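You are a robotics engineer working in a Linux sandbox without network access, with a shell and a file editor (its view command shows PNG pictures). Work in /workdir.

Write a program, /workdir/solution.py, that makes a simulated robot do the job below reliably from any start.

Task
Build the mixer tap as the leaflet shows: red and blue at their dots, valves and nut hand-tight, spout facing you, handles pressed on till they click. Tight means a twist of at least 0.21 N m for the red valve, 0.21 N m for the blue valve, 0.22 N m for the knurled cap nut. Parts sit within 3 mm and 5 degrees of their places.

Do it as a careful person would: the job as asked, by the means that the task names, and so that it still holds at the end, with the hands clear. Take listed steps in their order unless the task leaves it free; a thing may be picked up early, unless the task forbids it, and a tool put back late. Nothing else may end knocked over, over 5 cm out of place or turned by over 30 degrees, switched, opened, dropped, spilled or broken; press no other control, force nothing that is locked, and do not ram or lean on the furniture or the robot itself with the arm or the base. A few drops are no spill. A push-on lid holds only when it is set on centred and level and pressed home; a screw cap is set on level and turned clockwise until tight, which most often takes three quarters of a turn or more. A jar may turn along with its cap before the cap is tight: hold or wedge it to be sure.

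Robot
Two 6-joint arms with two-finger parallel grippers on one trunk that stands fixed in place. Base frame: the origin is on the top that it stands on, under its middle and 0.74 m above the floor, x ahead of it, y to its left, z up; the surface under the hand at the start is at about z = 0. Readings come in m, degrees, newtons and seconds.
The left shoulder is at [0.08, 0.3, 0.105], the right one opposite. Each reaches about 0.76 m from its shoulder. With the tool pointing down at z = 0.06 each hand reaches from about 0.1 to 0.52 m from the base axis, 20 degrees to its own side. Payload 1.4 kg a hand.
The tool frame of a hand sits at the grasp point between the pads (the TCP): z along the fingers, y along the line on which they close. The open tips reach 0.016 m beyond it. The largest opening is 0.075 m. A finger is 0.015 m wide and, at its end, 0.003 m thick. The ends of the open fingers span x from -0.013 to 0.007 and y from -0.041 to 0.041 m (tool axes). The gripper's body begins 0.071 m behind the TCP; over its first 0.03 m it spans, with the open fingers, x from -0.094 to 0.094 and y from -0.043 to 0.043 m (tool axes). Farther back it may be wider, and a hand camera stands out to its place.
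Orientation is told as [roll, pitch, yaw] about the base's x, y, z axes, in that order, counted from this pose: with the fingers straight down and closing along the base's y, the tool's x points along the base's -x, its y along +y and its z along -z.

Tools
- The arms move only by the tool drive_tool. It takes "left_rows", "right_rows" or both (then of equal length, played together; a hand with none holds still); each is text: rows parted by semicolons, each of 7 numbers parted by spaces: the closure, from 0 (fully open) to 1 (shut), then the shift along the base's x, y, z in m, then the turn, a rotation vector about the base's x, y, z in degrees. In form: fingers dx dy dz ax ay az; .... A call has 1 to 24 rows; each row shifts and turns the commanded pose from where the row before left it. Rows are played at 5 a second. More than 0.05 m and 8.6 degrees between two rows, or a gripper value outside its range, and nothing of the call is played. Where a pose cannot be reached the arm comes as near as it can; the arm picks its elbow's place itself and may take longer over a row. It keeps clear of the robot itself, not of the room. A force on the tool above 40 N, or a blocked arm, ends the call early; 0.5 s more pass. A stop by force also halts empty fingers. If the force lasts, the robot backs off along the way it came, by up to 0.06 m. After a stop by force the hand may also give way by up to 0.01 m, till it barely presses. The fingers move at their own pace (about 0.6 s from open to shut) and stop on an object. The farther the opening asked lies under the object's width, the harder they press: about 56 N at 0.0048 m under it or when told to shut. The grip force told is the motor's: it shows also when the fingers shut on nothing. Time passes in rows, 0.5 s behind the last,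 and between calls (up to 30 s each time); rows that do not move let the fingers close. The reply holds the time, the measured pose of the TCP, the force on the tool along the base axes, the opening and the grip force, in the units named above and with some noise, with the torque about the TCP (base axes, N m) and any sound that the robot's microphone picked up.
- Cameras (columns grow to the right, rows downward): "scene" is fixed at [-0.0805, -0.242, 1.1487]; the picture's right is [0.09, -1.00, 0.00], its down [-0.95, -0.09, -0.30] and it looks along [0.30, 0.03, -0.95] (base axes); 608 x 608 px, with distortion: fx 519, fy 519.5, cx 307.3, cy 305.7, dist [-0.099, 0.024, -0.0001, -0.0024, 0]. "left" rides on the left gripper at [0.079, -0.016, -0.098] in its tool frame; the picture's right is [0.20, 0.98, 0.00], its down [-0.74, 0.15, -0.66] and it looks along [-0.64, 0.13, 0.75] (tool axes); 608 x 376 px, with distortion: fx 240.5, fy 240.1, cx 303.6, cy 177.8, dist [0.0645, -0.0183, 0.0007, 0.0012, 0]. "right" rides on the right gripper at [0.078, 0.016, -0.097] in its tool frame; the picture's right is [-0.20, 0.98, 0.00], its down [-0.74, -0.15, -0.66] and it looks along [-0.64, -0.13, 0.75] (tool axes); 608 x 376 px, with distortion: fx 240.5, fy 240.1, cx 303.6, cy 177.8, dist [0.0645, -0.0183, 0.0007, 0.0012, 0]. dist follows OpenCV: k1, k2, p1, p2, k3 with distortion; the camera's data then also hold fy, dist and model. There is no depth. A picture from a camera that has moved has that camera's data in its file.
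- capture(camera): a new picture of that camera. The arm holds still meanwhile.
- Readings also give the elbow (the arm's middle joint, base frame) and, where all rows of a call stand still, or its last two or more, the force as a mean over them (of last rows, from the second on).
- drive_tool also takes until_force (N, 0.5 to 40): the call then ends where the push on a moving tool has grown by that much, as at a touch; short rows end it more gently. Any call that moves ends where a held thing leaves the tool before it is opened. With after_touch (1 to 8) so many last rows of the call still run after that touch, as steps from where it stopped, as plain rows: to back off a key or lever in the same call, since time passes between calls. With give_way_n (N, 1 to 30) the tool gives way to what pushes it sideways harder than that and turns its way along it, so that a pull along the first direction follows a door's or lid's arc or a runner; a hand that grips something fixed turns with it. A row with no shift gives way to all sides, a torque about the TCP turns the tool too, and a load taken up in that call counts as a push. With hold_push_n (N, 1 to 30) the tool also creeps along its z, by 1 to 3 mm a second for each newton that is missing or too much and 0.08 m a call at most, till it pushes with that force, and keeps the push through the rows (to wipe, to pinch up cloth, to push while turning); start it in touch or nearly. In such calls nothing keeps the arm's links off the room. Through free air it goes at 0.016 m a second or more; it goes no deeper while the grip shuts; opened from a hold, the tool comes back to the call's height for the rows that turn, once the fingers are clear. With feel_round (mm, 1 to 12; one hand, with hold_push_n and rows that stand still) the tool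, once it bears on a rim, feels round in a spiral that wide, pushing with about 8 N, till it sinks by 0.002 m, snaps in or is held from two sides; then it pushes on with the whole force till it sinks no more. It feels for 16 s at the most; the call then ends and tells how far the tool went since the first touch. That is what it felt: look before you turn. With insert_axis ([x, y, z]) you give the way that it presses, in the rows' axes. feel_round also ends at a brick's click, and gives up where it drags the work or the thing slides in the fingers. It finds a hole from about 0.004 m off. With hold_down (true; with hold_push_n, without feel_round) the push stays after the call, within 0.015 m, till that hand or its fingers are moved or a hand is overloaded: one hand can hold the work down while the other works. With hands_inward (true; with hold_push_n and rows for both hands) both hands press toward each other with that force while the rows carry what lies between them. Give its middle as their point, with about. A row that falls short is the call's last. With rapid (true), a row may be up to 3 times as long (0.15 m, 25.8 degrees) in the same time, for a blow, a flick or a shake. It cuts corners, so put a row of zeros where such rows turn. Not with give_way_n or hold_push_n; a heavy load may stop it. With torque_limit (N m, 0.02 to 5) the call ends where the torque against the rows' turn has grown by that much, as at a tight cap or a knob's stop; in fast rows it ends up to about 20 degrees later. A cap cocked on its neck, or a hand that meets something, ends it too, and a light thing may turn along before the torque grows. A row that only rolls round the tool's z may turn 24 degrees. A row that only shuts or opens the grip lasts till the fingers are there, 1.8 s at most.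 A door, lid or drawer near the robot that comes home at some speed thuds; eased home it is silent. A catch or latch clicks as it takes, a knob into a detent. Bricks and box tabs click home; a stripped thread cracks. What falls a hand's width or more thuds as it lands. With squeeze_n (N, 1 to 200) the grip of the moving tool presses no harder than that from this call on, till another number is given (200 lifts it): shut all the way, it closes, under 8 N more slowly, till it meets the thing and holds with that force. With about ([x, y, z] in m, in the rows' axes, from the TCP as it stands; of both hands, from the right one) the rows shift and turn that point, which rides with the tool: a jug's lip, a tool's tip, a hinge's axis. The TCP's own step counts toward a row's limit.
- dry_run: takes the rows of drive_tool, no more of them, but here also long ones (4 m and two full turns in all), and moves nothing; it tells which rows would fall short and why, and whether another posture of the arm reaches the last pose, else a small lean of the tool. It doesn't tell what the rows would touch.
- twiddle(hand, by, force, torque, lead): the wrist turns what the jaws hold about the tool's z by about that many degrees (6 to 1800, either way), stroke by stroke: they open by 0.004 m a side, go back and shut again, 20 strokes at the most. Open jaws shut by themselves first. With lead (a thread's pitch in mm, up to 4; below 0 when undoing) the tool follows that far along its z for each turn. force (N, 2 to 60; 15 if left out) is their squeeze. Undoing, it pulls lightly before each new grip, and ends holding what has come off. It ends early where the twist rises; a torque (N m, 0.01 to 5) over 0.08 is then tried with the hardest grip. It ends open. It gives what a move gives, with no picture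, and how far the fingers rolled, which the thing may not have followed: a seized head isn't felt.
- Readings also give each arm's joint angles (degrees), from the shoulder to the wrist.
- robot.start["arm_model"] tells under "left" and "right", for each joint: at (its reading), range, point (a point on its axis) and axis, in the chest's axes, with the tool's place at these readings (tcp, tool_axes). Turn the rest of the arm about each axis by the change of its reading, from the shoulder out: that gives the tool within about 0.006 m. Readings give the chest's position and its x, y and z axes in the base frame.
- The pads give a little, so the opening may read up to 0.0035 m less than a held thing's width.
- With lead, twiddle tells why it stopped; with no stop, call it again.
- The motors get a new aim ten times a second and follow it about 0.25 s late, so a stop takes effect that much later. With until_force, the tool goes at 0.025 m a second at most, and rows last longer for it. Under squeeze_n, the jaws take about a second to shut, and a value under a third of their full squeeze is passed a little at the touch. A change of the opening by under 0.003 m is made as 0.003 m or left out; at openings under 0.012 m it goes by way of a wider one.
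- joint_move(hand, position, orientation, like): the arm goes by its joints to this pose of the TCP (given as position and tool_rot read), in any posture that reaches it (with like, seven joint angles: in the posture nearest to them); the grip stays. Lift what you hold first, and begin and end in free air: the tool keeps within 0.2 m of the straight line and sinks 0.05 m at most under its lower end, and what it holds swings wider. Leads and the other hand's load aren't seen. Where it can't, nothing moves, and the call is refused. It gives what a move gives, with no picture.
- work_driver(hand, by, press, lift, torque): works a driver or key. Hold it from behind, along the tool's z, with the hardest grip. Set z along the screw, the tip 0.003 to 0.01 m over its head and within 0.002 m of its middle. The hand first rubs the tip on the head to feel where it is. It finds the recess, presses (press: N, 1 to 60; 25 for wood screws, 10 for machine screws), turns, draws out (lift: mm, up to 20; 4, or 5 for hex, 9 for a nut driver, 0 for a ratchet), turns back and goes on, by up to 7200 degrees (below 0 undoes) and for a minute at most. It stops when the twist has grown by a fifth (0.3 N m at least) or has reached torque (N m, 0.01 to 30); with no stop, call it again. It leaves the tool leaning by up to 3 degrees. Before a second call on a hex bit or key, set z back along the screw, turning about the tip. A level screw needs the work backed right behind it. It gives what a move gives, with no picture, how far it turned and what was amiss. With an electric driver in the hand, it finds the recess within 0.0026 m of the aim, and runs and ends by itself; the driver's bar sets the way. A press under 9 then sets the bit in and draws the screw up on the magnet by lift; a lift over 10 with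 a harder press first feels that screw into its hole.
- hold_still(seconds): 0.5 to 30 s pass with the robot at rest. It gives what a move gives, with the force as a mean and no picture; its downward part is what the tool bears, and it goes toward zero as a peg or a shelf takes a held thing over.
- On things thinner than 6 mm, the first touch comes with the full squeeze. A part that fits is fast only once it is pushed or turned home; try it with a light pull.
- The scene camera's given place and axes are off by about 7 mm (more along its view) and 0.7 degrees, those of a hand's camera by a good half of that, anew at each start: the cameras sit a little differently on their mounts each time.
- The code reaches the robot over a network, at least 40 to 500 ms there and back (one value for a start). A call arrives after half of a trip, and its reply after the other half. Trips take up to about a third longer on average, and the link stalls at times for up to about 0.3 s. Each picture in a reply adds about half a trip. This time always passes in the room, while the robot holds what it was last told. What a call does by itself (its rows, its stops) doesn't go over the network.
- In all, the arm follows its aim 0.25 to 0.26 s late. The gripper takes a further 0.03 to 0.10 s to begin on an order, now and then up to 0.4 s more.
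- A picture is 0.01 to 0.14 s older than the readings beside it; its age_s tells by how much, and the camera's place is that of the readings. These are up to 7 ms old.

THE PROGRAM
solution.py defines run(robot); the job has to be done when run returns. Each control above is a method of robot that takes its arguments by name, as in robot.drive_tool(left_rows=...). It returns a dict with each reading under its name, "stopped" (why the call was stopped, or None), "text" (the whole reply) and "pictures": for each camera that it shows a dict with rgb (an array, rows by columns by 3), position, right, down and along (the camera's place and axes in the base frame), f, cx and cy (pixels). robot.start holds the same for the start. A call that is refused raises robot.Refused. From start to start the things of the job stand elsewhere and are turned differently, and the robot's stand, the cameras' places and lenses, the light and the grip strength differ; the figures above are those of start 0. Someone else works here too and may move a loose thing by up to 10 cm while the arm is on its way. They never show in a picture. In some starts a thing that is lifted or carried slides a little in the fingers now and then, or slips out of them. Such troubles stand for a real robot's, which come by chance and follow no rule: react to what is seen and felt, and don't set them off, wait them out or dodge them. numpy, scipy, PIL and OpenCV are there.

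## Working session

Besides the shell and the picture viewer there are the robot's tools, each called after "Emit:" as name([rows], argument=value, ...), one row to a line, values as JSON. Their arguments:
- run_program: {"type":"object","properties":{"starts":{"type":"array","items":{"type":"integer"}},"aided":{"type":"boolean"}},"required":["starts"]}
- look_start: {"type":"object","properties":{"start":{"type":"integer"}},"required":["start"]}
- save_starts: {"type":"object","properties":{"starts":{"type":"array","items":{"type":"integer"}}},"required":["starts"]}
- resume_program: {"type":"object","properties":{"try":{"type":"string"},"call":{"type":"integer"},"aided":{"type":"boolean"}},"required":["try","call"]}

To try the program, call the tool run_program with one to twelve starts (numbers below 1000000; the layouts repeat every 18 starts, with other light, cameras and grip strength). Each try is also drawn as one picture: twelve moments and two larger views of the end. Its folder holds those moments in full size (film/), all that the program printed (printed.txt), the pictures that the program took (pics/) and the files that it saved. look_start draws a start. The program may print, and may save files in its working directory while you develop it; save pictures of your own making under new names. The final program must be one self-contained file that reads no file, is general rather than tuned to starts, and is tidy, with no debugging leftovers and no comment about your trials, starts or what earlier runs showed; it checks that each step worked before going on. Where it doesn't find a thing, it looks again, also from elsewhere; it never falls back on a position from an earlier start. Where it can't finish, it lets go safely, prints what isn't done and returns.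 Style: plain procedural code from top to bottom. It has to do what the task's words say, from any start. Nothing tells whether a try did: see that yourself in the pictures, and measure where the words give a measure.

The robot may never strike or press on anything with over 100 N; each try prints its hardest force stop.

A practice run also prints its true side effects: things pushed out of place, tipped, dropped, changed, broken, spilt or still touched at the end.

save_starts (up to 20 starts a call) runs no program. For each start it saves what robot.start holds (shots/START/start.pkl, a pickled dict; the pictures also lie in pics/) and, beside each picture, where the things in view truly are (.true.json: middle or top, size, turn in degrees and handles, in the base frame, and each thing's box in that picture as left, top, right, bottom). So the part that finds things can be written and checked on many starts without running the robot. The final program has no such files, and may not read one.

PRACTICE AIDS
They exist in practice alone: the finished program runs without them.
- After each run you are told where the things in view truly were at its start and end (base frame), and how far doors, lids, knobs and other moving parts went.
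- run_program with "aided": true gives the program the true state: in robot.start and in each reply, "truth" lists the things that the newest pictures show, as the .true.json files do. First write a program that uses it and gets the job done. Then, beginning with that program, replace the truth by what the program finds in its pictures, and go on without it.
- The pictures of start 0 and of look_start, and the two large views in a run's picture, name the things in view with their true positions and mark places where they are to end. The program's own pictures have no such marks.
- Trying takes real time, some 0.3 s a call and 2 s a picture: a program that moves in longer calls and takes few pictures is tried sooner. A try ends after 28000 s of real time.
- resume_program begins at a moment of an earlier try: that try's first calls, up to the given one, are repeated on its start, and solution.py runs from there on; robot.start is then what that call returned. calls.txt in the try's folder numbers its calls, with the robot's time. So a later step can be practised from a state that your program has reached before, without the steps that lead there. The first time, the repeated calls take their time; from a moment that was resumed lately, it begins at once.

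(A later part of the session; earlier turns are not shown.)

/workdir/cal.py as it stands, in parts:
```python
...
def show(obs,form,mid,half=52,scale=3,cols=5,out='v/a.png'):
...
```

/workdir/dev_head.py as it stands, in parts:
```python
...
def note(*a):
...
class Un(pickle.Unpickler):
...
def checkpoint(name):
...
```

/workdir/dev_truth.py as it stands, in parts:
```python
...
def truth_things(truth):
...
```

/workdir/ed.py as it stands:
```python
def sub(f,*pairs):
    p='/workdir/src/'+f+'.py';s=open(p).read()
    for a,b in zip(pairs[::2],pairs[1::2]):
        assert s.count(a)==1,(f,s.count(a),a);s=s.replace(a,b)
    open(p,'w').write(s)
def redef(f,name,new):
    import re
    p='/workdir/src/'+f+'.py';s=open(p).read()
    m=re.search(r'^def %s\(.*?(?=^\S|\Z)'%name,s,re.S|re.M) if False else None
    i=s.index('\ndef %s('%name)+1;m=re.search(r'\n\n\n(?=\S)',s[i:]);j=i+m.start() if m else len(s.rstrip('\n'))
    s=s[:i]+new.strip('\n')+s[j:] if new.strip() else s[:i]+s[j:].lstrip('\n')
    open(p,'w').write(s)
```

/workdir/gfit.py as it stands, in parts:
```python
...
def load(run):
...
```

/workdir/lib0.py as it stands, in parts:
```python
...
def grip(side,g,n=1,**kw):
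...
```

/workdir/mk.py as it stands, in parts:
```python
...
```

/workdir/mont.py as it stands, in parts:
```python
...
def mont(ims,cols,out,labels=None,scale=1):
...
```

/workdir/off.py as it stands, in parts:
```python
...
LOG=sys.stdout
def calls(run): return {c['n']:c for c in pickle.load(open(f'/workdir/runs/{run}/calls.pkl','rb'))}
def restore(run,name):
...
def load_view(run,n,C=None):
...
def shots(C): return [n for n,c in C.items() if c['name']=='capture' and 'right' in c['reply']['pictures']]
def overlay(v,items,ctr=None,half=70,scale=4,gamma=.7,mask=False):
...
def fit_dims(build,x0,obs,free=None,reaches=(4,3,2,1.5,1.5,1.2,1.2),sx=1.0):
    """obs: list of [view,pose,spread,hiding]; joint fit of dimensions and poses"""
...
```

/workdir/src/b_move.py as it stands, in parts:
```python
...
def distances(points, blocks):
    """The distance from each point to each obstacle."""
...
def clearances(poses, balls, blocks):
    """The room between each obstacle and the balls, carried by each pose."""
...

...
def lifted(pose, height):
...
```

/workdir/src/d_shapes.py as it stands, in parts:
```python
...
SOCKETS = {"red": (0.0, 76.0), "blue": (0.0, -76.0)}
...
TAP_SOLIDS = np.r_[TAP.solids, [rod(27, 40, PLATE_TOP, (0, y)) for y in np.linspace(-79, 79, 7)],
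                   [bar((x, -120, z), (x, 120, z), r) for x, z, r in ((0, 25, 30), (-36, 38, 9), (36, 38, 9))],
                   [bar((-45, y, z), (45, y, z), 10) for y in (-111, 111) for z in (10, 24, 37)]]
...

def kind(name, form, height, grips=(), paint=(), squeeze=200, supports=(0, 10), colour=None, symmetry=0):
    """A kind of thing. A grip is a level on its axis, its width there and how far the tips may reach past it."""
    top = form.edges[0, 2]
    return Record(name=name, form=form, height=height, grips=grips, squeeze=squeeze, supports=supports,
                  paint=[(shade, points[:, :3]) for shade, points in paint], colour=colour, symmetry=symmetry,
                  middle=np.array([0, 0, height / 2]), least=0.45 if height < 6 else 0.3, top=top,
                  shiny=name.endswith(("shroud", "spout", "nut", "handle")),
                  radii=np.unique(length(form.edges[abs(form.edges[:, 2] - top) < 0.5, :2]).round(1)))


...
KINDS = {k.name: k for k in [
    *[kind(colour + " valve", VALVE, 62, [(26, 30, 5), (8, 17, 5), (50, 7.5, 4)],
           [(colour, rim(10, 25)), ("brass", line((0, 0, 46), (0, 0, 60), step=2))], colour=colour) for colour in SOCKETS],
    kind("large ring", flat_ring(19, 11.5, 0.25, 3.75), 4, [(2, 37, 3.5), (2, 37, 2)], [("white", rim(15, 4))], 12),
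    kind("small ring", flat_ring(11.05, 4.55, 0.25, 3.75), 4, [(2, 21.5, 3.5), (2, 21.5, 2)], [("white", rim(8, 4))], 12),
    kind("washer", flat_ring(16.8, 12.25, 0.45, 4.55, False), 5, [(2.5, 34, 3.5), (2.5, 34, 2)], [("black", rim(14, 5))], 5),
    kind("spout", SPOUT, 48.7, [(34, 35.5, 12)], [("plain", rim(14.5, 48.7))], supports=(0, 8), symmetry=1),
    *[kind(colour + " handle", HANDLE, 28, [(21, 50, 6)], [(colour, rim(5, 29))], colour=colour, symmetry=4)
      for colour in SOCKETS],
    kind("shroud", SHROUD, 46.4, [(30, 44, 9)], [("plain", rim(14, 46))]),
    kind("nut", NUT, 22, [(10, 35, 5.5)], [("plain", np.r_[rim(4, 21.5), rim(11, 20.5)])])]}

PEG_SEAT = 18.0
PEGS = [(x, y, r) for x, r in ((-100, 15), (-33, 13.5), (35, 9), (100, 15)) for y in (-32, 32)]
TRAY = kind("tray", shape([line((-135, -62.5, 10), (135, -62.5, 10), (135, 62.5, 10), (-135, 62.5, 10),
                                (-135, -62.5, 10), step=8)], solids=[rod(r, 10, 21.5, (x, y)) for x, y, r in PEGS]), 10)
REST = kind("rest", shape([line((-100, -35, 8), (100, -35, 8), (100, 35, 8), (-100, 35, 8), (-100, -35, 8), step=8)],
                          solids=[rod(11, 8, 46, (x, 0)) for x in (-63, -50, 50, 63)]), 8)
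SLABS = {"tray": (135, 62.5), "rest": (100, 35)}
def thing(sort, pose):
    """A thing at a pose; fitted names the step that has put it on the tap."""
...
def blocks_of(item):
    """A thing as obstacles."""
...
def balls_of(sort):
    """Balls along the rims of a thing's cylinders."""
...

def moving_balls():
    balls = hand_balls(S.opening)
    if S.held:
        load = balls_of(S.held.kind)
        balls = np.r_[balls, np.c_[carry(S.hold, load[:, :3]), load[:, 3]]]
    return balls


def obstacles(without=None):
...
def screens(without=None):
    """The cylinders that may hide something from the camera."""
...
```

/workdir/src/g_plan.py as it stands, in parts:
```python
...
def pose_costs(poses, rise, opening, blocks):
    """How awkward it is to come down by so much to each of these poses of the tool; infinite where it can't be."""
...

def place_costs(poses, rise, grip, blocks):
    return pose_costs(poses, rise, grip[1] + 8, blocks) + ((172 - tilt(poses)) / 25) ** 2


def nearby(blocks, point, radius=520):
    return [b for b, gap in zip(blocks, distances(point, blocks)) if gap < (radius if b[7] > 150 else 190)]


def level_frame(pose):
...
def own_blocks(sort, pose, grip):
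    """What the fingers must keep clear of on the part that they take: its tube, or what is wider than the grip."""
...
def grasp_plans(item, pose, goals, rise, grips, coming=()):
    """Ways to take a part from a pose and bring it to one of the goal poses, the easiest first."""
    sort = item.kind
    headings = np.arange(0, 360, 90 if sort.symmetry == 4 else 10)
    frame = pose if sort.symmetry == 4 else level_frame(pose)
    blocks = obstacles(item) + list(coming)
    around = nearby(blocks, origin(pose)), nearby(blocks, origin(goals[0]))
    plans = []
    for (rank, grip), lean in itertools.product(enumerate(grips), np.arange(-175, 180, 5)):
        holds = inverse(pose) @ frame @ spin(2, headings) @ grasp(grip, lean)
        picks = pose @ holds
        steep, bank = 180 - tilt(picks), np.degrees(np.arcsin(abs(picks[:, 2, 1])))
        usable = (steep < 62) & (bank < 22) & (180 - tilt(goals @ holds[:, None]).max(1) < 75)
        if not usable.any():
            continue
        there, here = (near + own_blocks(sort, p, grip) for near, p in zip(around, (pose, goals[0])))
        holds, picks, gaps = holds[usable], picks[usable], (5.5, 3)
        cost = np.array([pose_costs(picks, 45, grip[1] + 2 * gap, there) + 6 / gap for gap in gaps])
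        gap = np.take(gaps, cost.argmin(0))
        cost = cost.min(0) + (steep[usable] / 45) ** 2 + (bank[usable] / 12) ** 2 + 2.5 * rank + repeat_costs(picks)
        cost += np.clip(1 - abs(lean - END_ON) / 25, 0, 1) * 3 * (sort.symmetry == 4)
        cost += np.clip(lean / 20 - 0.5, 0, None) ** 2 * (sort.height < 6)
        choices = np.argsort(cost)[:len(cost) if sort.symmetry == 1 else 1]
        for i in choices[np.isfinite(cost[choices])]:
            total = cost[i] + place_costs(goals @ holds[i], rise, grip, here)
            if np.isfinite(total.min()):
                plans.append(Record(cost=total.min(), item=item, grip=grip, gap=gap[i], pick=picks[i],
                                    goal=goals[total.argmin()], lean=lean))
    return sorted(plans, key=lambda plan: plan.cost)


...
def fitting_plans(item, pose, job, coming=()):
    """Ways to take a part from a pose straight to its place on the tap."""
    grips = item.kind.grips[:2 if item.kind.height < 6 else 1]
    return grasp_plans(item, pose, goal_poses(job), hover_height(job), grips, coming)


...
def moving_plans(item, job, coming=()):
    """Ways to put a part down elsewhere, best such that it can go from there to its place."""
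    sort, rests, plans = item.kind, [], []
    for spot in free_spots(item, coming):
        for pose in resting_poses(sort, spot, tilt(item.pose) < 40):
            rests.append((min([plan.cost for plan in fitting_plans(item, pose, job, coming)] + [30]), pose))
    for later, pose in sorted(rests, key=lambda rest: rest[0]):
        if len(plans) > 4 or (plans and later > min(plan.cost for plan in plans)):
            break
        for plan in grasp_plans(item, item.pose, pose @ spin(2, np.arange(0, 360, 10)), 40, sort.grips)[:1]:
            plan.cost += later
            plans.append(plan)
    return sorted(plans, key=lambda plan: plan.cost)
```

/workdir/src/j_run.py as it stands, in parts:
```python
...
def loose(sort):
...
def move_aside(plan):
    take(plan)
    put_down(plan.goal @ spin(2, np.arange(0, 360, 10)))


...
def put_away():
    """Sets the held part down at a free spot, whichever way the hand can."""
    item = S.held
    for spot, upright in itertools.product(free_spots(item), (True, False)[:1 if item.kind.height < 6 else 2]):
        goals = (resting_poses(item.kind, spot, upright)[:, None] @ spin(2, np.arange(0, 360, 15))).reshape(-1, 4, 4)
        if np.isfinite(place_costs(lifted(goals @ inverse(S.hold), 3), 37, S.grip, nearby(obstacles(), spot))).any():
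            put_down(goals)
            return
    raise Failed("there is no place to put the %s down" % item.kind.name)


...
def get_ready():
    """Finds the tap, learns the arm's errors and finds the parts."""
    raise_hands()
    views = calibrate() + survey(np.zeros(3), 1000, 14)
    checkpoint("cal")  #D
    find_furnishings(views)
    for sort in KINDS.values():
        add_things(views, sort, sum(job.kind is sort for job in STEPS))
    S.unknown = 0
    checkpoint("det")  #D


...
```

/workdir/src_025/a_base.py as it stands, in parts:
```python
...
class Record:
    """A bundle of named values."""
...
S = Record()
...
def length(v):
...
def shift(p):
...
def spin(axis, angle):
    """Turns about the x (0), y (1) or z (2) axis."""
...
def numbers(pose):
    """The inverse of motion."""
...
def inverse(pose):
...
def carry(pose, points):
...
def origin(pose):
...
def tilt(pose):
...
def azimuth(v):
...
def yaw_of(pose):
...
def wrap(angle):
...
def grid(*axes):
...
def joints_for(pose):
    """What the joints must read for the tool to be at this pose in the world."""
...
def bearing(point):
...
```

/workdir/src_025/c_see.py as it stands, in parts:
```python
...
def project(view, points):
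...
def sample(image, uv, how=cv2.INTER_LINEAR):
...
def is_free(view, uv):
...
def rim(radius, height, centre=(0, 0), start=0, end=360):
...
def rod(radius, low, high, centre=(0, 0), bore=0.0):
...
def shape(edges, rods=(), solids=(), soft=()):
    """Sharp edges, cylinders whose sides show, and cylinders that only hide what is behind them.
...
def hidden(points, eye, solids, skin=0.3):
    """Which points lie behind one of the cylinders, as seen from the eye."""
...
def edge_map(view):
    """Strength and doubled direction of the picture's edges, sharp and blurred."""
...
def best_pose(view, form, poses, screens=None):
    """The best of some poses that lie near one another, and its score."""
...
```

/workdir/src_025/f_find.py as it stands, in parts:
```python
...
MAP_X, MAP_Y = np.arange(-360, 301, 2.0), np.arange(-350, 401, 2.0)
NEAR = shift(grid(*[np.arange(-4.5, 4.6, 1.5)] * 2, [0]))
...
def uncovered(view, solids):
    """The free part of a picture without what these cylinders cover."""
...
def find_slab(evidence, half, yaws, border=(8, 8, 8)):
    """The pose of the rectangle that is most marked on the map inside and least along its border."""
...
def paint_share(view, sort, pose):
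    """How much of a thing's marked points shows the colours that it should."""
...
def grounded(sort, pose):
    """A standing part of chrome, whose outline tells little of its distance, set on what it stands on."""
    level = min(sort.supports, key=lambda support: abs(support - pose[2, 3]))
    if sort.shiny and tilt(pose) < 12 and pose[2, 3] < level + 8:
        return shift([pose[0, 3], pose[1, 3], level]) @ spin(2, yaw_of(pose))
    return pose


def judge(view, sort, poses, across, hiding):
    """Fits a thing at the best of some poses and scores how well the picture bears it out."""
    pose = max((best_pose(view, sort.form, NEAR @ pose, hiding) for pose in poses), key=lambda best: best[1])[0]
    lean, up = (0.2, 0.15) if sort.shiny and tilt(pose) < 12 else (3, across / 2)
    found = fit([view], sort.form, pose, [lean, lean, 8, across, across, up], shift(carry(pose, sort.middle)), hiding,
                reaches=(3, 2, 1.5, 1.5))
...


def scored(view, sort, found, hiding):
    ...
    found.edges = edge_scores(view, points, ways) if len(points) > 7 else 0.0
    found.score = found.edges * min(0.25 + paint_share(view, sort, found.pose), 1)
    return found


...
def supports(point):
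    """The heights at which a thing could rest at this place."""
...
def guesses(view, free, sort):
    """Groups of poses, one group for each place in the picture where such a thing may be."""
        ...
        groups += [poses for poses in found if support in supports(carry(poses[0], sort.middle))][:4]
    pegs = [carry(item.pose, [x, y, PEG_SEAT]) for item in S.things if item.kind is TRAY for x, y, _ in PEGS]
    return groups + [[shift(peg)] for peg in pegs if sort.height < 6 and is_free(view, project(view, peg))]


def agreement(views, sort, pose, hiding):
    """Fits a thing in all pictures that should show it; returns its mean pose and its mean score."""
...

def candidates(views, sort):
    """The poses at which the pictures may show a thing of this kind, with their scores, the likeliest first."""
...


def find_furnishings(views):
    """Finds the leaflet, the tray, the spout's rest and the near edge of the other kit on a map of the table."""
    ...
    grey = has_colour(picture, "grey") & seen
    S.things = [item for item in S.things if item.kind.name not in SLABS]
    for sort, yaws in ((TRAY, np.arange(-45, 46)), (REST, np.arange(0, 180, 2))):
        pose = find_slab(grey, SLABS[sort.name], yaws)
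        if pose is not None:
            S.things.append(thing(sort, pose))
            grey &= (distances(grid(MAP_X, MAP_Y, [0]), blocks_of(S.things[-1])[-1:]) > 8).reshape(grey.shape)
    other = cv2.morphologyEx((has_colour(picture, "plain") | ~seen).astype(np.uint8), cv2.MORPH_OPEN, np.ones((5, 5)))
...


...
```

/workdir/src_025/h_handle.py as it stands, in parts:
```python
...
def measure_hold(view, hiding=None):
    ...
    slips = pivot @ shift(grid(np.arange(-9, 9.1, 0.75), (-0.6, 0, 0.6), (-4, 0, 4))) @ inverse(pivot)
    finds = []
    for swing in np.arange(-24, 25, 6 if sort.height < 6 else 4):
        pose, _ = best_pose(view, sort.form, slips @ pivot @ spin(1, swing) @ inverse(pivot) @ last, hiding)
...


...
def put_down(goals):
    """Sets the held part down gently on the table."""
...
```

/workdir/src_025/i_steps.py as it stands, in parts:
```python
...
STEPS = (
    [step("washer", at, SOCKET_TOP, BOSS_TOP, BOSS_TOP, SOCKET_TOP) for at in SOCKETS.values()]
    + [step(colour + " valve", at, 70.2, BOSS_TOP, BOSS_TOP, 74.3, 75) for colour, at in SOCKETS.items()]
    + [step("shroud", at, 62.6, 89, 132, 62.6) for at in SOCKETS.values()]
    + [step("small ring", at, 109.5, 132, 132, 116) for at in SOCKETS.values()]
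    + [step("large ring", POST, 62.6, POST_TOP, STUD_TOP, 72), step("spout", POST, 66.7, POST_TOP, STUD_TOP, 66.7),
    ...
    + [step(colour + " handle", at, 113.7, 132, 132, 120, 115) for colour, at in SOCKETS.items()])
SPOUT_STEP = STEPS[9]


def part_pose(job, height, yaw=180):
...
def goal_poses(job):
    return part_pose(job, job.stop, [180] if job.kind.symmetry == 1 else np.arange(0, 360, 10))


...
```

```bash
cd /workdir; python - <<'E'
import json,glob
for d in sorted(glob.glob('shots/*'),key=lambda d:int(d.split('/')[1])):
    T={}
    for f in glob.glob(d+'/pics/*true.json'):
        j=json.load(open(f));j=j if isinstance(j,list) else j['things']
        for t in j: T[t['name'],tuple(t['centre'])]=t
    print(d,[(t['name'][:6],t['centre'],t['yaw'],t['tilt']) for t in T.values() if t['tilt']>4 and 'valve'!=t['name'][-5:]],[t['centre'] for t in T.values() if t['name']=='blue valve'])
E
```

```text
shots/0 [] [[0.256, -0.206, 0.016]]
shots/1 [('swivel', [0.442, -0.274, 0.023], 69.0, 90)] [[0.178, -0.112, 0.016]]
shots/2 [] [[0.274, -0.098, 0.016]]
shots/3 [] [[0.429, -0.025, 0.016]]
shots/4 [] [[0.431, -0.025, 0.016]]
shots/5 [] [[0.362, -0.097, 0.016]]
shots/6 [] [[0.429, -0.119, 0.016]]
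shots/7 [] [[0.292, 0.062, 0.025]]
shots/8 [] [[0.365, -0.004, 0.016]]
shots/9 [] [[0.331, 0.059, 0.016]]
shots/10 [] [[0.416, -0.017, 0.016]]
shots/11 [] [[0.345, 0.058, 0.015]]
shots/12 [] [[0.353, 0.049, 0.016]]
shots/13 [] [[0.354, -0.094, 0.017]]
shots/14 [] [[0.346, -0.04, 0.015]]
shots/15 [] [[0.255, -0.259, 0.016]]
shots/16 [] [[0.364, 0.052, 0.015]]
shots/17 [] [[0.353, -0.104, 0.017]]
shots/18 [] [[0.256, -0.206, 0.016]]
shots/19 [('swivel', [0.442, -0.274, 0.023], 69.0, 90)] [[0.178, -0.112, 0.016]]
shots/20 [] [[0.274, -0.098, 0.016]]
shots/21 [] [[0.429, -0.025, 0.016]]
shots/22 [] [[0.431, -0.025, 0.016]]
shots/23 [] [[0.362, -0.097, 0.016]]
shots/24 [] [[0.429, -0.119, 0.016]]
shots/25 [] [[0.292, 0.062, 0.025]]
shots/26 [] [[0.365, -0.004, 0.016]]
shots/27 [] [[0.331, 0.059, 0.016]]
shots/28 [] [[0.416, -0.017, 0.016]]
shots/29 [] [[0.345, 0.058, 0.015]]
shots/30 [] [[0.353, 0.049, 0.016]]
shots/31 [] [[0.354, -0.094, 0.017]]
shots/32 [] [[0.346, -0.04, 0.015]]
shots/33 [] [[0.255, -0.259, 0.016]]
shots/34 [] [[0.364, 0.052, 0.015]]
shots/35 [] [[0.353, -0.104, 0.017]]
shots/37 [('swivel', [0.442, -0.274, 0.023], 69.0, 90)] [[0.178, -0.112, 0.016]]
shots/55 [('swivel', [0.442, -0.274, 0.023], 69.0, 90)] [[0.178, -0.112, 0.016]]
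shots/73 [('swivel', [0.442, -0.274, 0.023], 69.0, 90)] [[0.178, -0.112, 0.016]]
```

```bash
cd /workdir; export OMP_NUM_THREADS=1; python - <<'E'
from ed import *
sub('d_shapes',
'''def kind(name, form, height, grips=(), paint=(), squeeze=200, supports=(0, 10), colour=None, symmetry=0):
    """A kind of thing. A grip is a level on its axis, its width there and how far the tips may reach past it."""
''','''def kind(name, form, height, grips=(), paint=(), squeeze=200, colour=None, symmetry=0, falls=()):
    """A kind of thing.

    A grip is a level on its axis, its width there and how far the tips may reach past it.
    A fall is the tilt and the roll at which a part of chrome comes to lie when it topples.
    """
''',
"squeeze=squeeze, supports=supports,\n","squeeze=squeeze, falls=falls,\n",
'''                  shiny=name.endswith(("shroud", "spout", "nut", "handle")),
''','''                  supports=(0, 8 if name == "spout" else 10),
''',
'''supports=(0, 8), symmetry=1),''','''symmetry=1,
         falls=[(90, 84), (90, -84)]),''',
'''[(21, 50, 6)], [(colour, rim(5, 29))], colour=colour, symmetry=4)
      for colour in SOCKETS],''','''[(21, 50, 6)], [(colour, rim(5, 29))], colour=colour, symmetry=4,
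           falls=[(65, 45), (180, 0)]) for colour in SOCKETS],''',
'''[("plain", rim(14, 46))]),''','''[("plain", rim(14, 46))], falls=[(90, 0), (180, 0)]),''',
'''rim(11, 20.5)])])]}''','''rim(11, 20.5)])],
         falls=[(90, 0), (172, 0)])]}''')
sub('f_find',
'''    if sort.shiny and tilt(pose) < 12 and pose[2, 3] < level + 8:''','''    if sort.falls and tilt(pose) < 12 and pose[2, 3] < level + 8:''',
'''(0.2, 0.15) if sort.shiny and tilt(pose) < 12''','''(0.2, 0.15) if sort.falls and tilt(pose) < 12''',
'''    found.score = found.edges * min(0.25 + paint_share(view, sort, found.pose), 1)
''','''    paint = 0.6 if sort.falls and tilt(found.pose) > 40 else paint_share(view, sort, found.pose)
    found.score = found.edges * min(0.25 + paint, 1)
''')
redef('f_find','candidates','''
def standing_finds(views, sort, hiding):
    return [judge(view, sort, poses, 4, hiding)
            for view in views for poses in guesses(view, uncovered(view, hiding), sort)]


def busy_places(views, hiding):
    """The places on the table where the pictures show the most edges that no known thing explains."""
    places = grid(MAP_X[::2], MAP_Y[::2], [20])
    total, count = np.zeros(len(places)), np.ones(len(places))
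    for view in views:
        free, uv = uncovered(view, hiding), project(view, places)
        seen = (sample(free, uv, cv2.INTER_NEAREST) > 0) & (length(places - origin(view.eye)) < 380)
        total += sample(cv2.GaussianBlur(length(edge_map(view)) * free, (0, 0), 4), uv) * seen
        count += seen
    busy = cv2.GaussianBlur((total / count).reshape(len(MAP_X[::2]), -1), (0, 0), 2)
    peaks = np.flatnonzero((busy == cv2.dilate(busy, np.ones((11, 11)))) & (busy > 0.03))
    return [place for place in places[peaks[np.argsort(-busy.ravel()[peaks])]] if supports(place)][:6]


def toppled_finds(views, sort, hiding):
    """Fits a part on its side or on its head round each place that shows something unknown."""
    balls, finds = balls_of(sort), []
    centre = (balls[:, :3].max(0) + balls[:, :3].min(0)) / 2
    for place in busy_places(views, hiding):
        showing = [v for v in views if is_free(v, project(v, place + 15 * NEAR[:, :3, 3] / 4.5)).all()
                   and not hidden(place[None], origin(v.eye), TAP_SOLIDS, -10)[0]]
        for view in sorted(showing, key=lambda v: length((origin(v.eye) - place) * [1, 1, 0.5]))[:2]:
            blurred = Record(**{**vars(view), "edges": cv2.GaussianBlur(edge_map(view), (0, 0), 1.5)})
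            for slope, roll in sort.falls:
                fallen = spin(1, slope) @ spin(2, roll) @ shift(-centre)
                corners = carry(fallen, balls[:, :3])
                fallen = lifted(fallen, max(supports(place)) - (corners[:, 2] - balls[:, 3]).min())
                offsets = shift(grid(*[np.arange(-reach, reach, 3) for reach in abs(corners[:, :2]).max(0) + 6], [0]))
                tries = [best_pose(blurred, sort.form, shift(place * [1, 1, 0]) @ spin(2, yaw) @ offsets @ fallen, hiding)
                         for yaw in np.arange(0, 360 if slope < 150 else 90, 7.5)]
                finds += [judge(view, sort, [pose], 5, hiding) for pose, _ in sorted(tries, key=lambda t: -t[1])[:3]]
    return finds


def candidates(views, sort, finder):
    """The poses at which the pictures may show a thing of this kind, with their scores, the likeliest first."""
    hiding = screens()
    finds = [found for found in finder(views, sort, hiding) if found.score > 0.15 and found.share > 0.45]
    poses = []
    for found in sorted(finds, key=lambda f: -f.score * min(f.share, 0.8)):
        if all(length(carry(found.pose, sort.form.solids[-1, 3:6]) - carry(p, sort.form.solids[-1, 3:6])) > 9 for p in poses):
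            poses.append(found.pose)
    return sorted((agreement(views, sort, pose, hiding) for pose in poses[:7]), key=lambda c: -c[1])
''')
redef('f_find','add_things','''
def missing(sort):
    return sum(job.kind is sort for job in STEPS) - sum(item.kind is sort for item in S.things)


def add_things(views, sort, finder):
    """Notes the missing things of a kind that the pictures show."""
    for pose, score in candidates(views, sort, finder) if missing(sort) else []:
        middle = carry(pose, sort.middle)
        known = [carry(item.pose, item.kind.middle) for item in S.things if item.kind.name in KINDS]
        note("  candidate", sort.name, score, numbers(pose)) if finder is toppled_finds else 0  #D
        if score > sort.least and missing(sort) and all(length(middle - other) > 22 for other in known):
            S.things.append(thing(sort, grounded(sort, pose)))
            S.clutter = [b for b in S.clutter if distances(np.array([*b[:2], 0]), blocks_of(S.things[-1])).min() > 12]
            note("found", sort.name, score, numbers(pose))  #D


def take_stock(views):
    """Brings the list of the things on the table up to date."""
    find_furnishings(views)
    for item in [item for item in S.things if item.kind.name in KINDS and not item.fitted]:
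        if agreement(views, item.kind, item.pose, screens(item))[1] < item.kind.least:
            S.things.remove(item)
    for sort in KINDS.values():
        add_things(views, sort, standing_finds)
    for sort in KINDS.values():
        if sort.falls:
            add_things(views, sort, toppled_finds)
''')
sub('f_find','''    S.things = [item for item in S.things if item.kind.name not in SLABS]
''','',
'''            S.things.append(thing(sort, pose))
            grey &=''','''            S.things = [item for item in S.things if item.kind is not sort] + [thing(sort, pose)]
            grey &=''')
E
cat > d2.py <<'E'
exec(open('off.py').read());exec(open('dev_truth.py').read())
if len(sys.argv)<3: LOG=io.StringIO()
run=sys.argv[1]
restore(run,'cal');n0=Un(open(f'runs/{run}/cp_cal.pkl','rb')).load()[0];C=calls(run);vs=[load_view(run,n,C) for n in shots(C) if n<=n0 or run<'020']
T={}
for c in C.values():
    for t in c['reply'].get('truth') or []:
        if c['n']<=n0 or run<'020': T[(t['name'],tuple(t['centre']))]=t
TT=truth_things(T.values());t0=time.time()
take_stock(vs);o=[]
for sort in KINDS.values():
    o+=['MISSING '+sort.name]*missing(sort)
    for i in loose(sort):
        p=carry(i.pose,sort.middle if sort.name!='spout' else [54.5,0,37]);d=min([length((t[1]-p)) for t in TT if t[0]==sort.name]+[999])
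        if d>5: o.append('%s off %.0f %s'%(sort.name,d,p.round()))
S.unknown=0;S.robot=Record(count=max(C))
if run<'020': os.chdir('runs/'+run);checkpoint('det')
print(run,'%.0fs'%(time.time()-t0),o)
E
python d2.py 008_start1 v | cut -c1-150
```

```text
[0] slab (8, 215) 0.95 [  0.   0.   0. 210.  38.   0.]
[0] slab (135, 62.5) 0.84 [  0.   0.   1. -48. 224.   0.]
[0] slab (100, 35) 0.7 [  0.   0.  80. 124. -32.   0.]
[0] found red valve 0.46 [ -24.67   87.24   24.8  -225.14  206.76   16.84]
[0] found blue valve 0.43 [ -72.23   68.9    70.62 -170.64  107.97   17.15]
[0] found large ring 0.89 [ -0.14   0.29   0.    53.4  193.66  17.6 ]
[0] found large ring 0.87 [ -0.68   0.97  -0.01  51.96 257.78  17.76]
[0] found small ring 0.82 [ -0.56   0.18  -0.02 -13.26 256.41  17.83]
[0] found small ring 0.8 [ -1.16   0.29  -0.01 -11.76 192.32  17.63]
[0] found washer 0.79 [  -1.85    0.67    0.27 -148.68  252.69   18.79]
[0] found washer 0.78 [  -0.75   -1.72    0.13 -147.06  188.43   18.02]
[0] found red handle 0.35 [   0.04   -0.05    3.02 -114.1     8.87   -0.02]
[0] found blue handle 0.43 [   0.06    0.01   80.32    2.19 -226.33   -0.01]
[0] found shroud 0.54 [  -0.03    0.26   -0.01   99.45 -236.     -0.02]
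[0] found shroud 0.52 [   0.15   -0.18    0.13 -234.15 -202.02   -0.06]
[0] found nut 0.54 [   0.06    0.      0.03 -121.4  -190.62   -0.03]
[0]   candidate spout 0.53 [-51.62  85.92 -81.62  78.89  40.18  28.03]
[0] found spout 0.53 [-51.62  85.92 -81.62  78.89  40.18  28.03]
[0]   candidate spout 0.44 [-56.64  84.65 -79.98  79.9   38.73  24.85]
[0]   candidate spout 0.33 [-44.83  87.51 -91.28  86.62  45.25  23.58]
[0]   candidate spout 0.21 [ -64.48   73.98  -63.45 -127.67  441.58   16.97]
[0]   candidate spout 0.2 [ -61.41   76.82  -69.64 -126.03  453.86   16.08]
[0]   candidate spout 0.2 [-40.04  96.27 -93.39 -72.08 441.4   20.02]
[0]   candidate spout 0.14 [-64.58  66.45 -68.11  37.9  185.49  25.46]
[78] checkpoint det
008_start1 65s []
```

```bash
cd /workdir; export OMP_NUM_THREADS=1; python - <<'E'
from ed import *
sub('g_plan',
'''def place_costs(poses, rise, grip, blocks):
    return pose_costs(poses, rise, grip[1] + 8, blocks) + ((172 - tilt(poses)) / 25) ** 2
''','''def place_costs(poses, rise, grip, blocks):
    return pose_costs(poses, rise, grip[1] + 8, blocks) + ((172 - tilt(poses)) / 25) ** 2


def swivel_costs(sort, goals):
    """Puts a price on turning the spout away from the first of its goals."""
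    return abs(wrap(azimuth(goals[:, :3, 0]) - azimuth(goals[0, :3, 0]))) / 12 * (sort.symmetry == 1)
''',
'''        there, here = (near + own_blocks(sort, p, grip) for near, p in zip(around, (pose, goals[0])))
''','''        there = around + own_blocks(sort, pose, grip)
''',
'''    around = nearby(blocks, origin(pose)), nearby(blocks, origin(goals[0]))
''','''    around, here = nearby(blocks, origin(pose)), nearby(blocks, origin(goals[0]))
''',
"place_costs(goals @ holds[i], rise, grip, here)\n","place_costs(goals @ holds[i], rise, grip, here) + swivel_costs(sort, goals)\n")
sub('i_steps',"[180] if job.kind.symmetry == 1 else np.arange(0, 360, 10))","SPOUT_YAWS if job.kind.symmetry == 1 else np.arange(0, 360, 10))",
"SPOUT_STEP = STEPS[9]\n","SPOUT_STEP = STEPS[9]\nSPOUT_YAWS = 180 + np.array([0, -15, 15, -30, 30, -45, 45, -60, 60])\n")
E
cat > x.py <<'E'
exec(open('off.py').read())
restore('008_start1','det');job=SPOUT_STEP;item=loose(job.kind)[0]
coming = [b for j in STEPS[:9] for b in blocks_of(thing(j.kind, part_pose(j, j.seat)))]
print(item.pose)
t0=time.time()
for p in fitting_plans(item,item.pose,job,coming)[:6]: print(round(p.cost,1),p.lean,p.gap,joints_for(p.pick),yaw_of(p.goal),joints_for(p.goal@inverse(item.pose)@p.pick))
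print(time.time()-t0)
for p in moving_plans(item,job,coming)[:6]: print('move',round(p.cost,1),p.lean,p.gap,joints_for(p.pick),numbers(p.goal))
print(time.time()-t0)
E
python x.py
```

```text
[[-0.37  0.06  0.93 78.89]
 [-0.92  0.09 -0.38 40.18]
 [-0.1  -0.99  0.02 28.03]
 [ 0.    0.    0.    1.  ]]
0.09530282020568848
move 56.5 105 3.0 [ 18.84  35.84  79.15  60.88 116.18  39.13] [ -26.76   93.91  -67.94 -121.46  111.5    17.5 ]
move 56.5 105 3.0 [ 18.84  35.84  79.15  60.88 116.18  39.13] [-92.32   6.6   40.44 -90.95  77.39  17.5 ]
move 57.2 105 3.0 [ 18.84  35.84  79.15  60.88 116.18  39.13] [-94.74 -22.59  66.93 -79.62  86.67  17.5 ]
move 57.5 105 3.0 [ 18.84  35.84  79.15  60.88 116.18  39.13] [   2.93  105.59  -92.91 -110.99  121.73   17.5 ]
move 60.4 105 3.0 [ 18.84  35.84  79.15  60.88 116.18  39.13] [ -65.09   65.61  -39.39 -102.95 -288.15   17.5 ]
12.445330619812012
```

```bash
cd /workdir; export OMP_NUM_THREADS=1; cat > x.py <<'E'
exec(open('off.py').read())
run='008_start1';restore(run,'det');C=calls(run);rest=[i for i in S.things if i.kind is REST][0]
vs=[load_view(run,n,C) for n in shots(C)]
b=lambda x:shape([rim(x[0],x[1])],[rod(x[0],8,x[1])])
best=[]
for v in vs:
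    if v.call in (5,12,20,24,28,30,32):
        r=[(best_pose(v,b([9,h]),rest.pose@shift(grid(np.arange(-85,-45,1.5),np.arange(-12,12,1.5),[0]))),h) for h in range(26,50,2)]
        (p,s),h=max(r,key=lambda t:t[0][1]);print(v.call,h,round(s,2),origin(inverse(rest.pose)@p));best.append([v,p,[.1,.1,.1,3,3,.3],None])
x=fit_dims(b,[9,38],best,sx=3)
mont([overlay(o[0],[(b(x),o[1]),(REST.form,rest.pose)],origin(o[1]),70,2.5) for o in best[:4]],4,'v/a.png',['']*4)
# other layouts: where the nozzle and the sleeve stand on the rest
for run in open('runs/LAY').read().split():
    restore(run,'det');rest=[i for i in S.things if i.kind is REST];sp=loose(KINDS['spout'])
    if rest and sp: print(run,carry(inverse(rest[0].pose)@sp[0].pose,[[0,0,0],[117,0,30]]).round().tolist())
E
python x.py
```

```text
5 38 0.42 [-65.5  -6.    0. ]
12 48 0.57 [-64.    1.5   0. ]
20 44 0.37 [-64.   0.   0.]
24 38 0.36 [-62.5 -10.5   0. ]
28 32 0.35 [-62.5 -12.    0. ]
30 44 0.44 [-65.5   1.5   0. ]
32 34 0.25 [-65.5 -10.5   0. ]
dims [10.8  38.52] sd [0.09 1.05] median gap 0.2 281
008_start0 [[-66.0, 1.0, 12.0], [52.0, -3.0, 38.0]]
008_start1 [[63.0, 57.0, 28.0], [-57.0, 52.0, 17.0]]
010_start2 [[-68.0, 1.0, 10.0], [51.0, -1.0, 34.0]]
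010_start3 [[-66.0, -1.0, 10.0], [52.0, -1.0, 36.0]]
010_start4 [[-67.0, 1.0, 11.0], [51.0, -5.0, 37.0]]
010_start6 [[-67.0, -4.0, 9.0], [52.0, -7.0, 29.0]]
010_start9 [[-65.0, 0.0, 10.0], [53.0, -8.0, 37.0]]
019_start10 [[-66.0, 1.0, 10.0], [52.0, -5.0, 36.0]]
019_start11 [[-65.0, -2.0, 8.0], [52.0, -5.0, 35.0]]
019_start12 [[-64.0, 3.0, 12.0], [54.0, -5.0, 38.0]]
019_start13 [[-67.0, -1.0, 6.0], [52.0, -4.0, 30.0]]
019_start14 [[-65.0, -0.0, 9.0], [53.0, -3.0, 34.0]]
019_start15 [[-65.0, -1.0, 10.0], [53.0, -6.0, 34.0]]
019_start16 [[-66.0, -4.0, 11.0], [53.0, -5.0, 36.0]]
019_start17 [[-65.0, 0.0, 10.0], [53.0, -4.0, 37.0]]
019_start5 [[-67.0, -0.0, 9.0], [52.0, -4.0, 33.0]]
019_start7 [[-67.0, -2.0, 9.0], [51.0, -7.0, 32.0]]
019_start8 [[-65.0, -1.0, 10.0], [53.0, -1.0, 37.0]]
```

View /workdir/v/a.png

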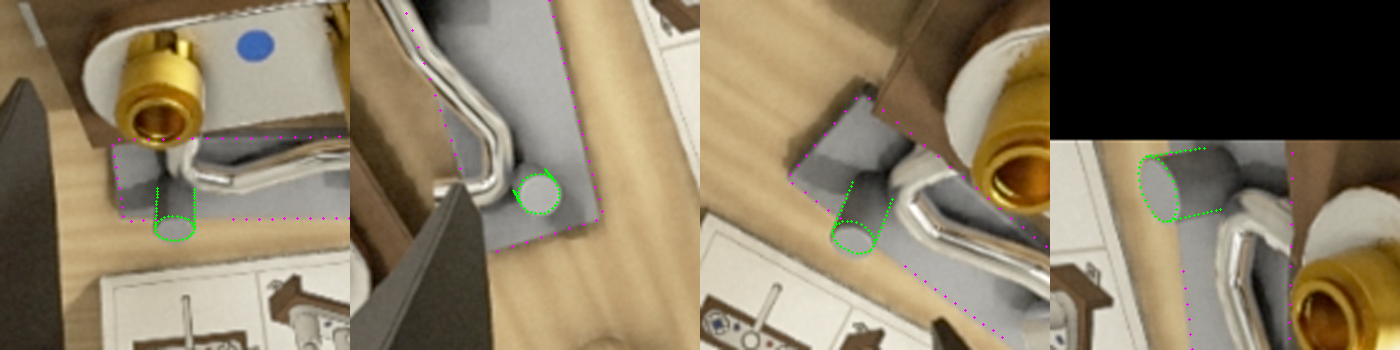

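```bash
cd /workdir; export OMP_NUM_THREADS=1; python - <<'E'
from ed import *
sub('d_shapes',"solids=[rod(11, 8, 46, (x, 0)) for x in (-63, -50, 50, 63)]), 8)","solids=[rod(12, 8, 43, (64, 0))]), 8)",
"[(34, 35.5, 12)]","[(34, 35.5, 12), (39, 35.5, 7)]",
"[(21, 50, 6)], [(colour","[(21, 50, 6), (7, 21, 4)], [(colour",
'''def moving_balls():''','''def laid(sort, slope, roll):
    """The pose of a part on the table over the origin, tilted by the slope and rolled about its axis."""
    balls = balls_of(sort)
    pose = spin(1, slope) @ spin(2, roll) @ shift(-(balls[:, :3].max(0) + balls[:, :3].min(0)) / 2)
    return lifted(pose, (balls[:, 3] - carry(pose, balls[:, :3])[:, 2]).max())


def known(name):
    return [item for item in S.things if item.kind.name == name and not item.fitted]


def moving_balls():''')
sub('f_find','''    balls, finds = balls_of(sort), []
    centre = (balls[:, :3].max(0) + balls[:, :3].min(0)) / 2
''','''    finds = []
''','''                fallen = spin(1, slope) @ spin(2, roll) @ shift(-centre)
                corners = carry(fallen, balls[:, :3])
                fallen = lifted(fallen, max(supports(place)) - (corners[:, 2] - balls[:, 3]).min())
                offsets = shift(grid(*[np.arange(-reach, reach, 3) for reach in abs(corners[:, :2]).max(0) + 6], [0]))
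''','''                fallen = lifted(laid(sort, slope, roll), max(supports(place)))
                reaches = abs(carry(fallen, balls_of(sort)[:, :3])[:, :2]).max(0) + 6
                offsets = shift(grid(*[np.arange(-reach, reach, 3) for reach in reaches], [0]))
''',
'''    for sort, yaws in ((TRAY, np.arange(-45, 46)), (REST, np.arange(0, 180, 2))):
        pose = find_slab(grey, SLABS[sort.name], yaws)
''','''    for sort in (TRAY, REST):
        yaw = sum(yaw_of(item.pose) for item in known(sort.name))
        pose = find_slab(grey, SLABS[sort.name], yaw + np.arange(-45, 46) * (2 if sort is REST else 1))
''',
'''        known = [carry(item.pose, item.kind.middle) for item in S.things if item.kind.name in KINDS]
''','''        others = [carry(item.pose, item.kind.middle) for item in S.things if item.kind.name in KINDS]
''',"for other in known):","for other in others):",
'''            add_things(views, sort, toppled_finds)
''','''            add_things(views, sort, toppled_finds)
    for rest, spout in zip(known("rest"), known("spout")):
        if length(origin(rest.pose) - origin(spout.pose)) < 130 and rest.pose[:3, 0] @ spout.pose[:3, 0] < 0:
            rest.pose = rest.pose @ spin(2, 180)
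''',
"pegs = [carry(item.pose, [x, y, PEG_SEAT]) for item in S.things if item.kind is TRAY for x, y, _ in PEGS]",
'pegs = [carry(tray.pose, [x, y, PEG_SEAT]) for tray in known("tray") for x, y, _ in PEGS]')
sub('g_plan',"grips = item.kind.grips[:2 if item.kind.height < 6 else 1]","grips = [grip for grip in item.kind.grips if grip[1] == item.kind.grips[0][1]]")
redef('g_plan','resting_poses','''
def resting_poses(item, spot, blocks):
    """Poses in which a part may be left at a spot: standing if it stands now and can, or else on its side."""
    sort, yaws = item.kind, bearing(spot) + 180 + np.array([0, -35, 35, -75, 75, -110, 110, 180])
    if sort.symmetry != 1 and tilt(item.pose) < 40:
        return shift([spot])
    fall = sort.falls[int(sort.symmetry == 1 and item.pose[2, 1] < 0)] if sort.falls else (90, 0)
    poses = shift(spot) @ spin(2, yaws) @ laid(sort, *fall)
    return poses[clearances(poses, balls_of(sort), blocks).min(1) > 8]


def alike(sort, pose):
    """The poses in which a part would look the same."""
    return pose @ spin(2, np.arange(0, 360, 360 // sort.symmetry if sort.symmetry else 10))
''')
sub('g_plan',"for pose in resting_poses(sort, spot, tilt(item.pose) < 40):","for pose in resting_poses(item, spot, obstacles(item)[1:] + list(coming)):",
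"pose @ spin(2, np.arange(0, 360, 10)), 40, sort.grips)","alike(sort, pose), 40, sort.grips)")
sub('j_run',"put_down(plan.goal @ spin(2, np.arange(0, 360, 10)))","put_down(alike(plan.item.kind, plan.goal))")
E
sed -i 's/loose(\(sort\|job.kind\))/known(\1.name)/g' src/j_run.py t.py d2.py x.py; python - <<'E'
from ed import *
redef('j_run','loose','') if 'def loose' in open('/workdir/src/j_run.py').read() else None
E
grep -n "def known\|def loose" src/*.py; sed -n 1,12p src/j_run.py
```

```text
src/d_shapes.py:124:def known(name):
src/j_run.py:3:def known(sort.name):
# ---------------------------------------------------------------- the whole job

def known(sort.name):
    return [item for item in S.things if item.kind is sort and not item.fitted]


def move_aside(plan):
    take(plan)
    put_down(alike(plan.item.kind, plan.goal))


def prepare():
```

```bash
cd /workdir; export OMP_NUM_THREADS=1; python - <<'E'
s=open('src/j_run.py').read()
s=s.replace('''def known(sort.name):
    return [item for item in S.things if item.kind is sort and not item.fitted]


''','');open('src/j_run.py','w').write(s)
E
ls v pics | head -60; grep -h "\] fitted" runs/025_*/log.txt | sed 's/^\[[0-9]*\] fitted //; s/^\(red\|blue\) //' | awk '{n=$1; i=2; if ($2=="ring"){n=$1 $2;i=3}; s[n]=s[n]" "$i} END{for(k in s) print k,s[k]}'; grep -h "inserted" -B2 runs/025_start2[12]/log.txt | grep -v "HELD\|^--" | paste - - | sed 's/  */ /g' | awk '{$NF=int($NF);print}' | sed 's/\[[^]]*\] [0-9.]* *\[[0-9]*\] inserted/ins/' | cut -c1-100
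```

```text
pics:

v:
1.png
2.png
3.png
4.png
5.png
X0.pkl
a.png
b.png
sc0.png
sc1.png
sc2.png
sp.pkl
spoutviews.pkl
largering  0.62 0.69 0.57 0.52 0.61 0.49 0.35 0.51 0.55
shroud  0.43 0.52 0.46 0.49 0.5 0.58 0.27 0.16 0.17 0.49 0.56 0.51 0.57 0.47 0.48
nut  0.58 0.62 0.61 0.58
washer  0.84 0.87 0.86 0.78 0.92 0.9 0.8 0.93 0.83 0.7 0.81 0.79 0.92 0.87 0.72 0.87 0.88 0.89 0.89 0.89
smallring  0.67 0.67 0.53 0.66 0.52 0.54 0.49 0.55 0.28 0.48 0.45
spout  0.63 0.63 0.55 0.56 0.61 0.63 0.59 0.49 0.6 0.54 0.59 0.56 0.57 0.61 0.58
handle  0.57 0.54 0.53 0.64 0.49 0.55 0.52 0.49
valve  0.52 0.63 0.61 0.69 0.65 0.69 0.64 0.69 0.65 0.76 0.57 0.74 0.53 0.69
[102] hold washer 0.85 0.92 ins [ 0.13 0.19 81.3 ] 0
[134] hold washer 0.77 0.83 ins [ 1.07 0.09 81.89] 2
[165] hold red valve 0.63 0.87 ins [ 0.56 0.36 73.82] 1
[287] hold blue valve 0.67 0.94 ins [ 0.2 -0.51 74.48] 0
[387] hold shroud 0.47 0.68 ins [ 4.42 1.81 62.46] 4
[419] hold shroud 0.51 0.71 ins [ 1.82 0.54 63.91] 5
[459] hold small ring 0.69 0.95 ins [ 0.52 0.43 113.74] 0
[536] hold small ring 0.35 0.48 ins [ 3.86 0.64 125.5 ] 4
[572] hold large ring 0.71 0.91 ins [ 0.72 0.73 71.66] 0
[608] hold spout 0.58 0.74 ins [ 0.42 0.4 65.78] 0
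[653] hold large ring 0.76 0.96 ins [ 1.69 0.44 116.57] 1
[680] hold nut 0.66 0.93 ins [ 0.5 -0.05 127.73] 1
[860] hold red handle 0.55 0.82 ins [ -0.15 0.99 116.61] 0
[905] hold blue handle 0.54 0.78 ins [ 1.77 -0.48 115.55] 1
[123] hold washer 0.69 0.88 ins [ 2.8 1.67 83.81] 1
[149] hold washer 0.88 0.94 ins [ 0.79 0.08 80.78] 0
[178] hold red valve 0.63 0.86 ins [ 0.03 0.42 73.97] 1
[282] hold blue valve 0.68 0.94 ins [ 1.74 0.04 74.69] 0
[383] hold shroud 0.52 0.7 ins [ 0.42 0.72 64.13] 0
[466] hold shroud 0.54 0.79 ins [ 3.49 1.51 65.37] 8
[506] hold small ring 0.61 0.95 ins [ 1.56 0.55 115.16] 0
[536] hold small ring 0.63 0.96 ins [ 0.51 -0.15 114.43] 0
[570] hold large ring 0.72 0.9 ins [ 0.13 -0.09 70.73] 0
[606] hold spout 0.66 0.77 ins [ 0.55 0.15 66.35] 1
[648] hold large ring 0.8 0.95 ins [ 1.66 1.04 116.46] 0
[677] hold nut 0.71 0.92 ins [ 0.83 0.22 127.65] 1
[922] hold red handle 0.61 0.83 ins [ 1.52 1.11 117.59] 1
[965] hold blue handle 0.61 0.78 ins [ 1.26 -0.56 115.84] 0
```

```bash
cd /workdir; export OMP_NUM_THREADS=1; cat > x.py <<'E'
exec(open('off.py').read())
run='025_start28';restore(run,'det');C=calls(run)
b=S.leaflet[0];print(b)
# rectify the leaflet's lower right corner
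foot=np.array([b[0]-300*b[2],b[1]-300*b[3],0]);R=spin(2,np.degrees(np.arctan2(b[3],b[2])))
u,w=np.meshgrid(np.arange(20,-230,-.25),np.arange(150,0,-.25));P=carry(shift(foot)@R,np.stack([w*.5-2,u,w*.866],-1).reshape(-1,3))
best=[]
for n in shots(C)[::2]:
    v=load_view(run,n,C);c=P.reshape(u.shape+(3,))[[380,380,560,560],[560,950,560,950]];uv=project(v,c)
    if is_free(v,uv).all(): best.append((-cv2.contourArea(cv2.convexHull(uv.astype('float32'))),n))
n=sorted(best)[0][1];v=load_view(run,n,C);cv2.imwrite('v/a.png',sample(v.rgb,project(v,P),cv2.INTER_CUBIC).reshape(u.shape+(3,))[:,:,::-1])
E
python x.py
```

```text
[np.float64(495.26921507794725), np.float64(14.926942123237591), np.float64(0.9975640502598242), np.float64(0.0697564737441253), 312.0, 222, 0, 30]
```

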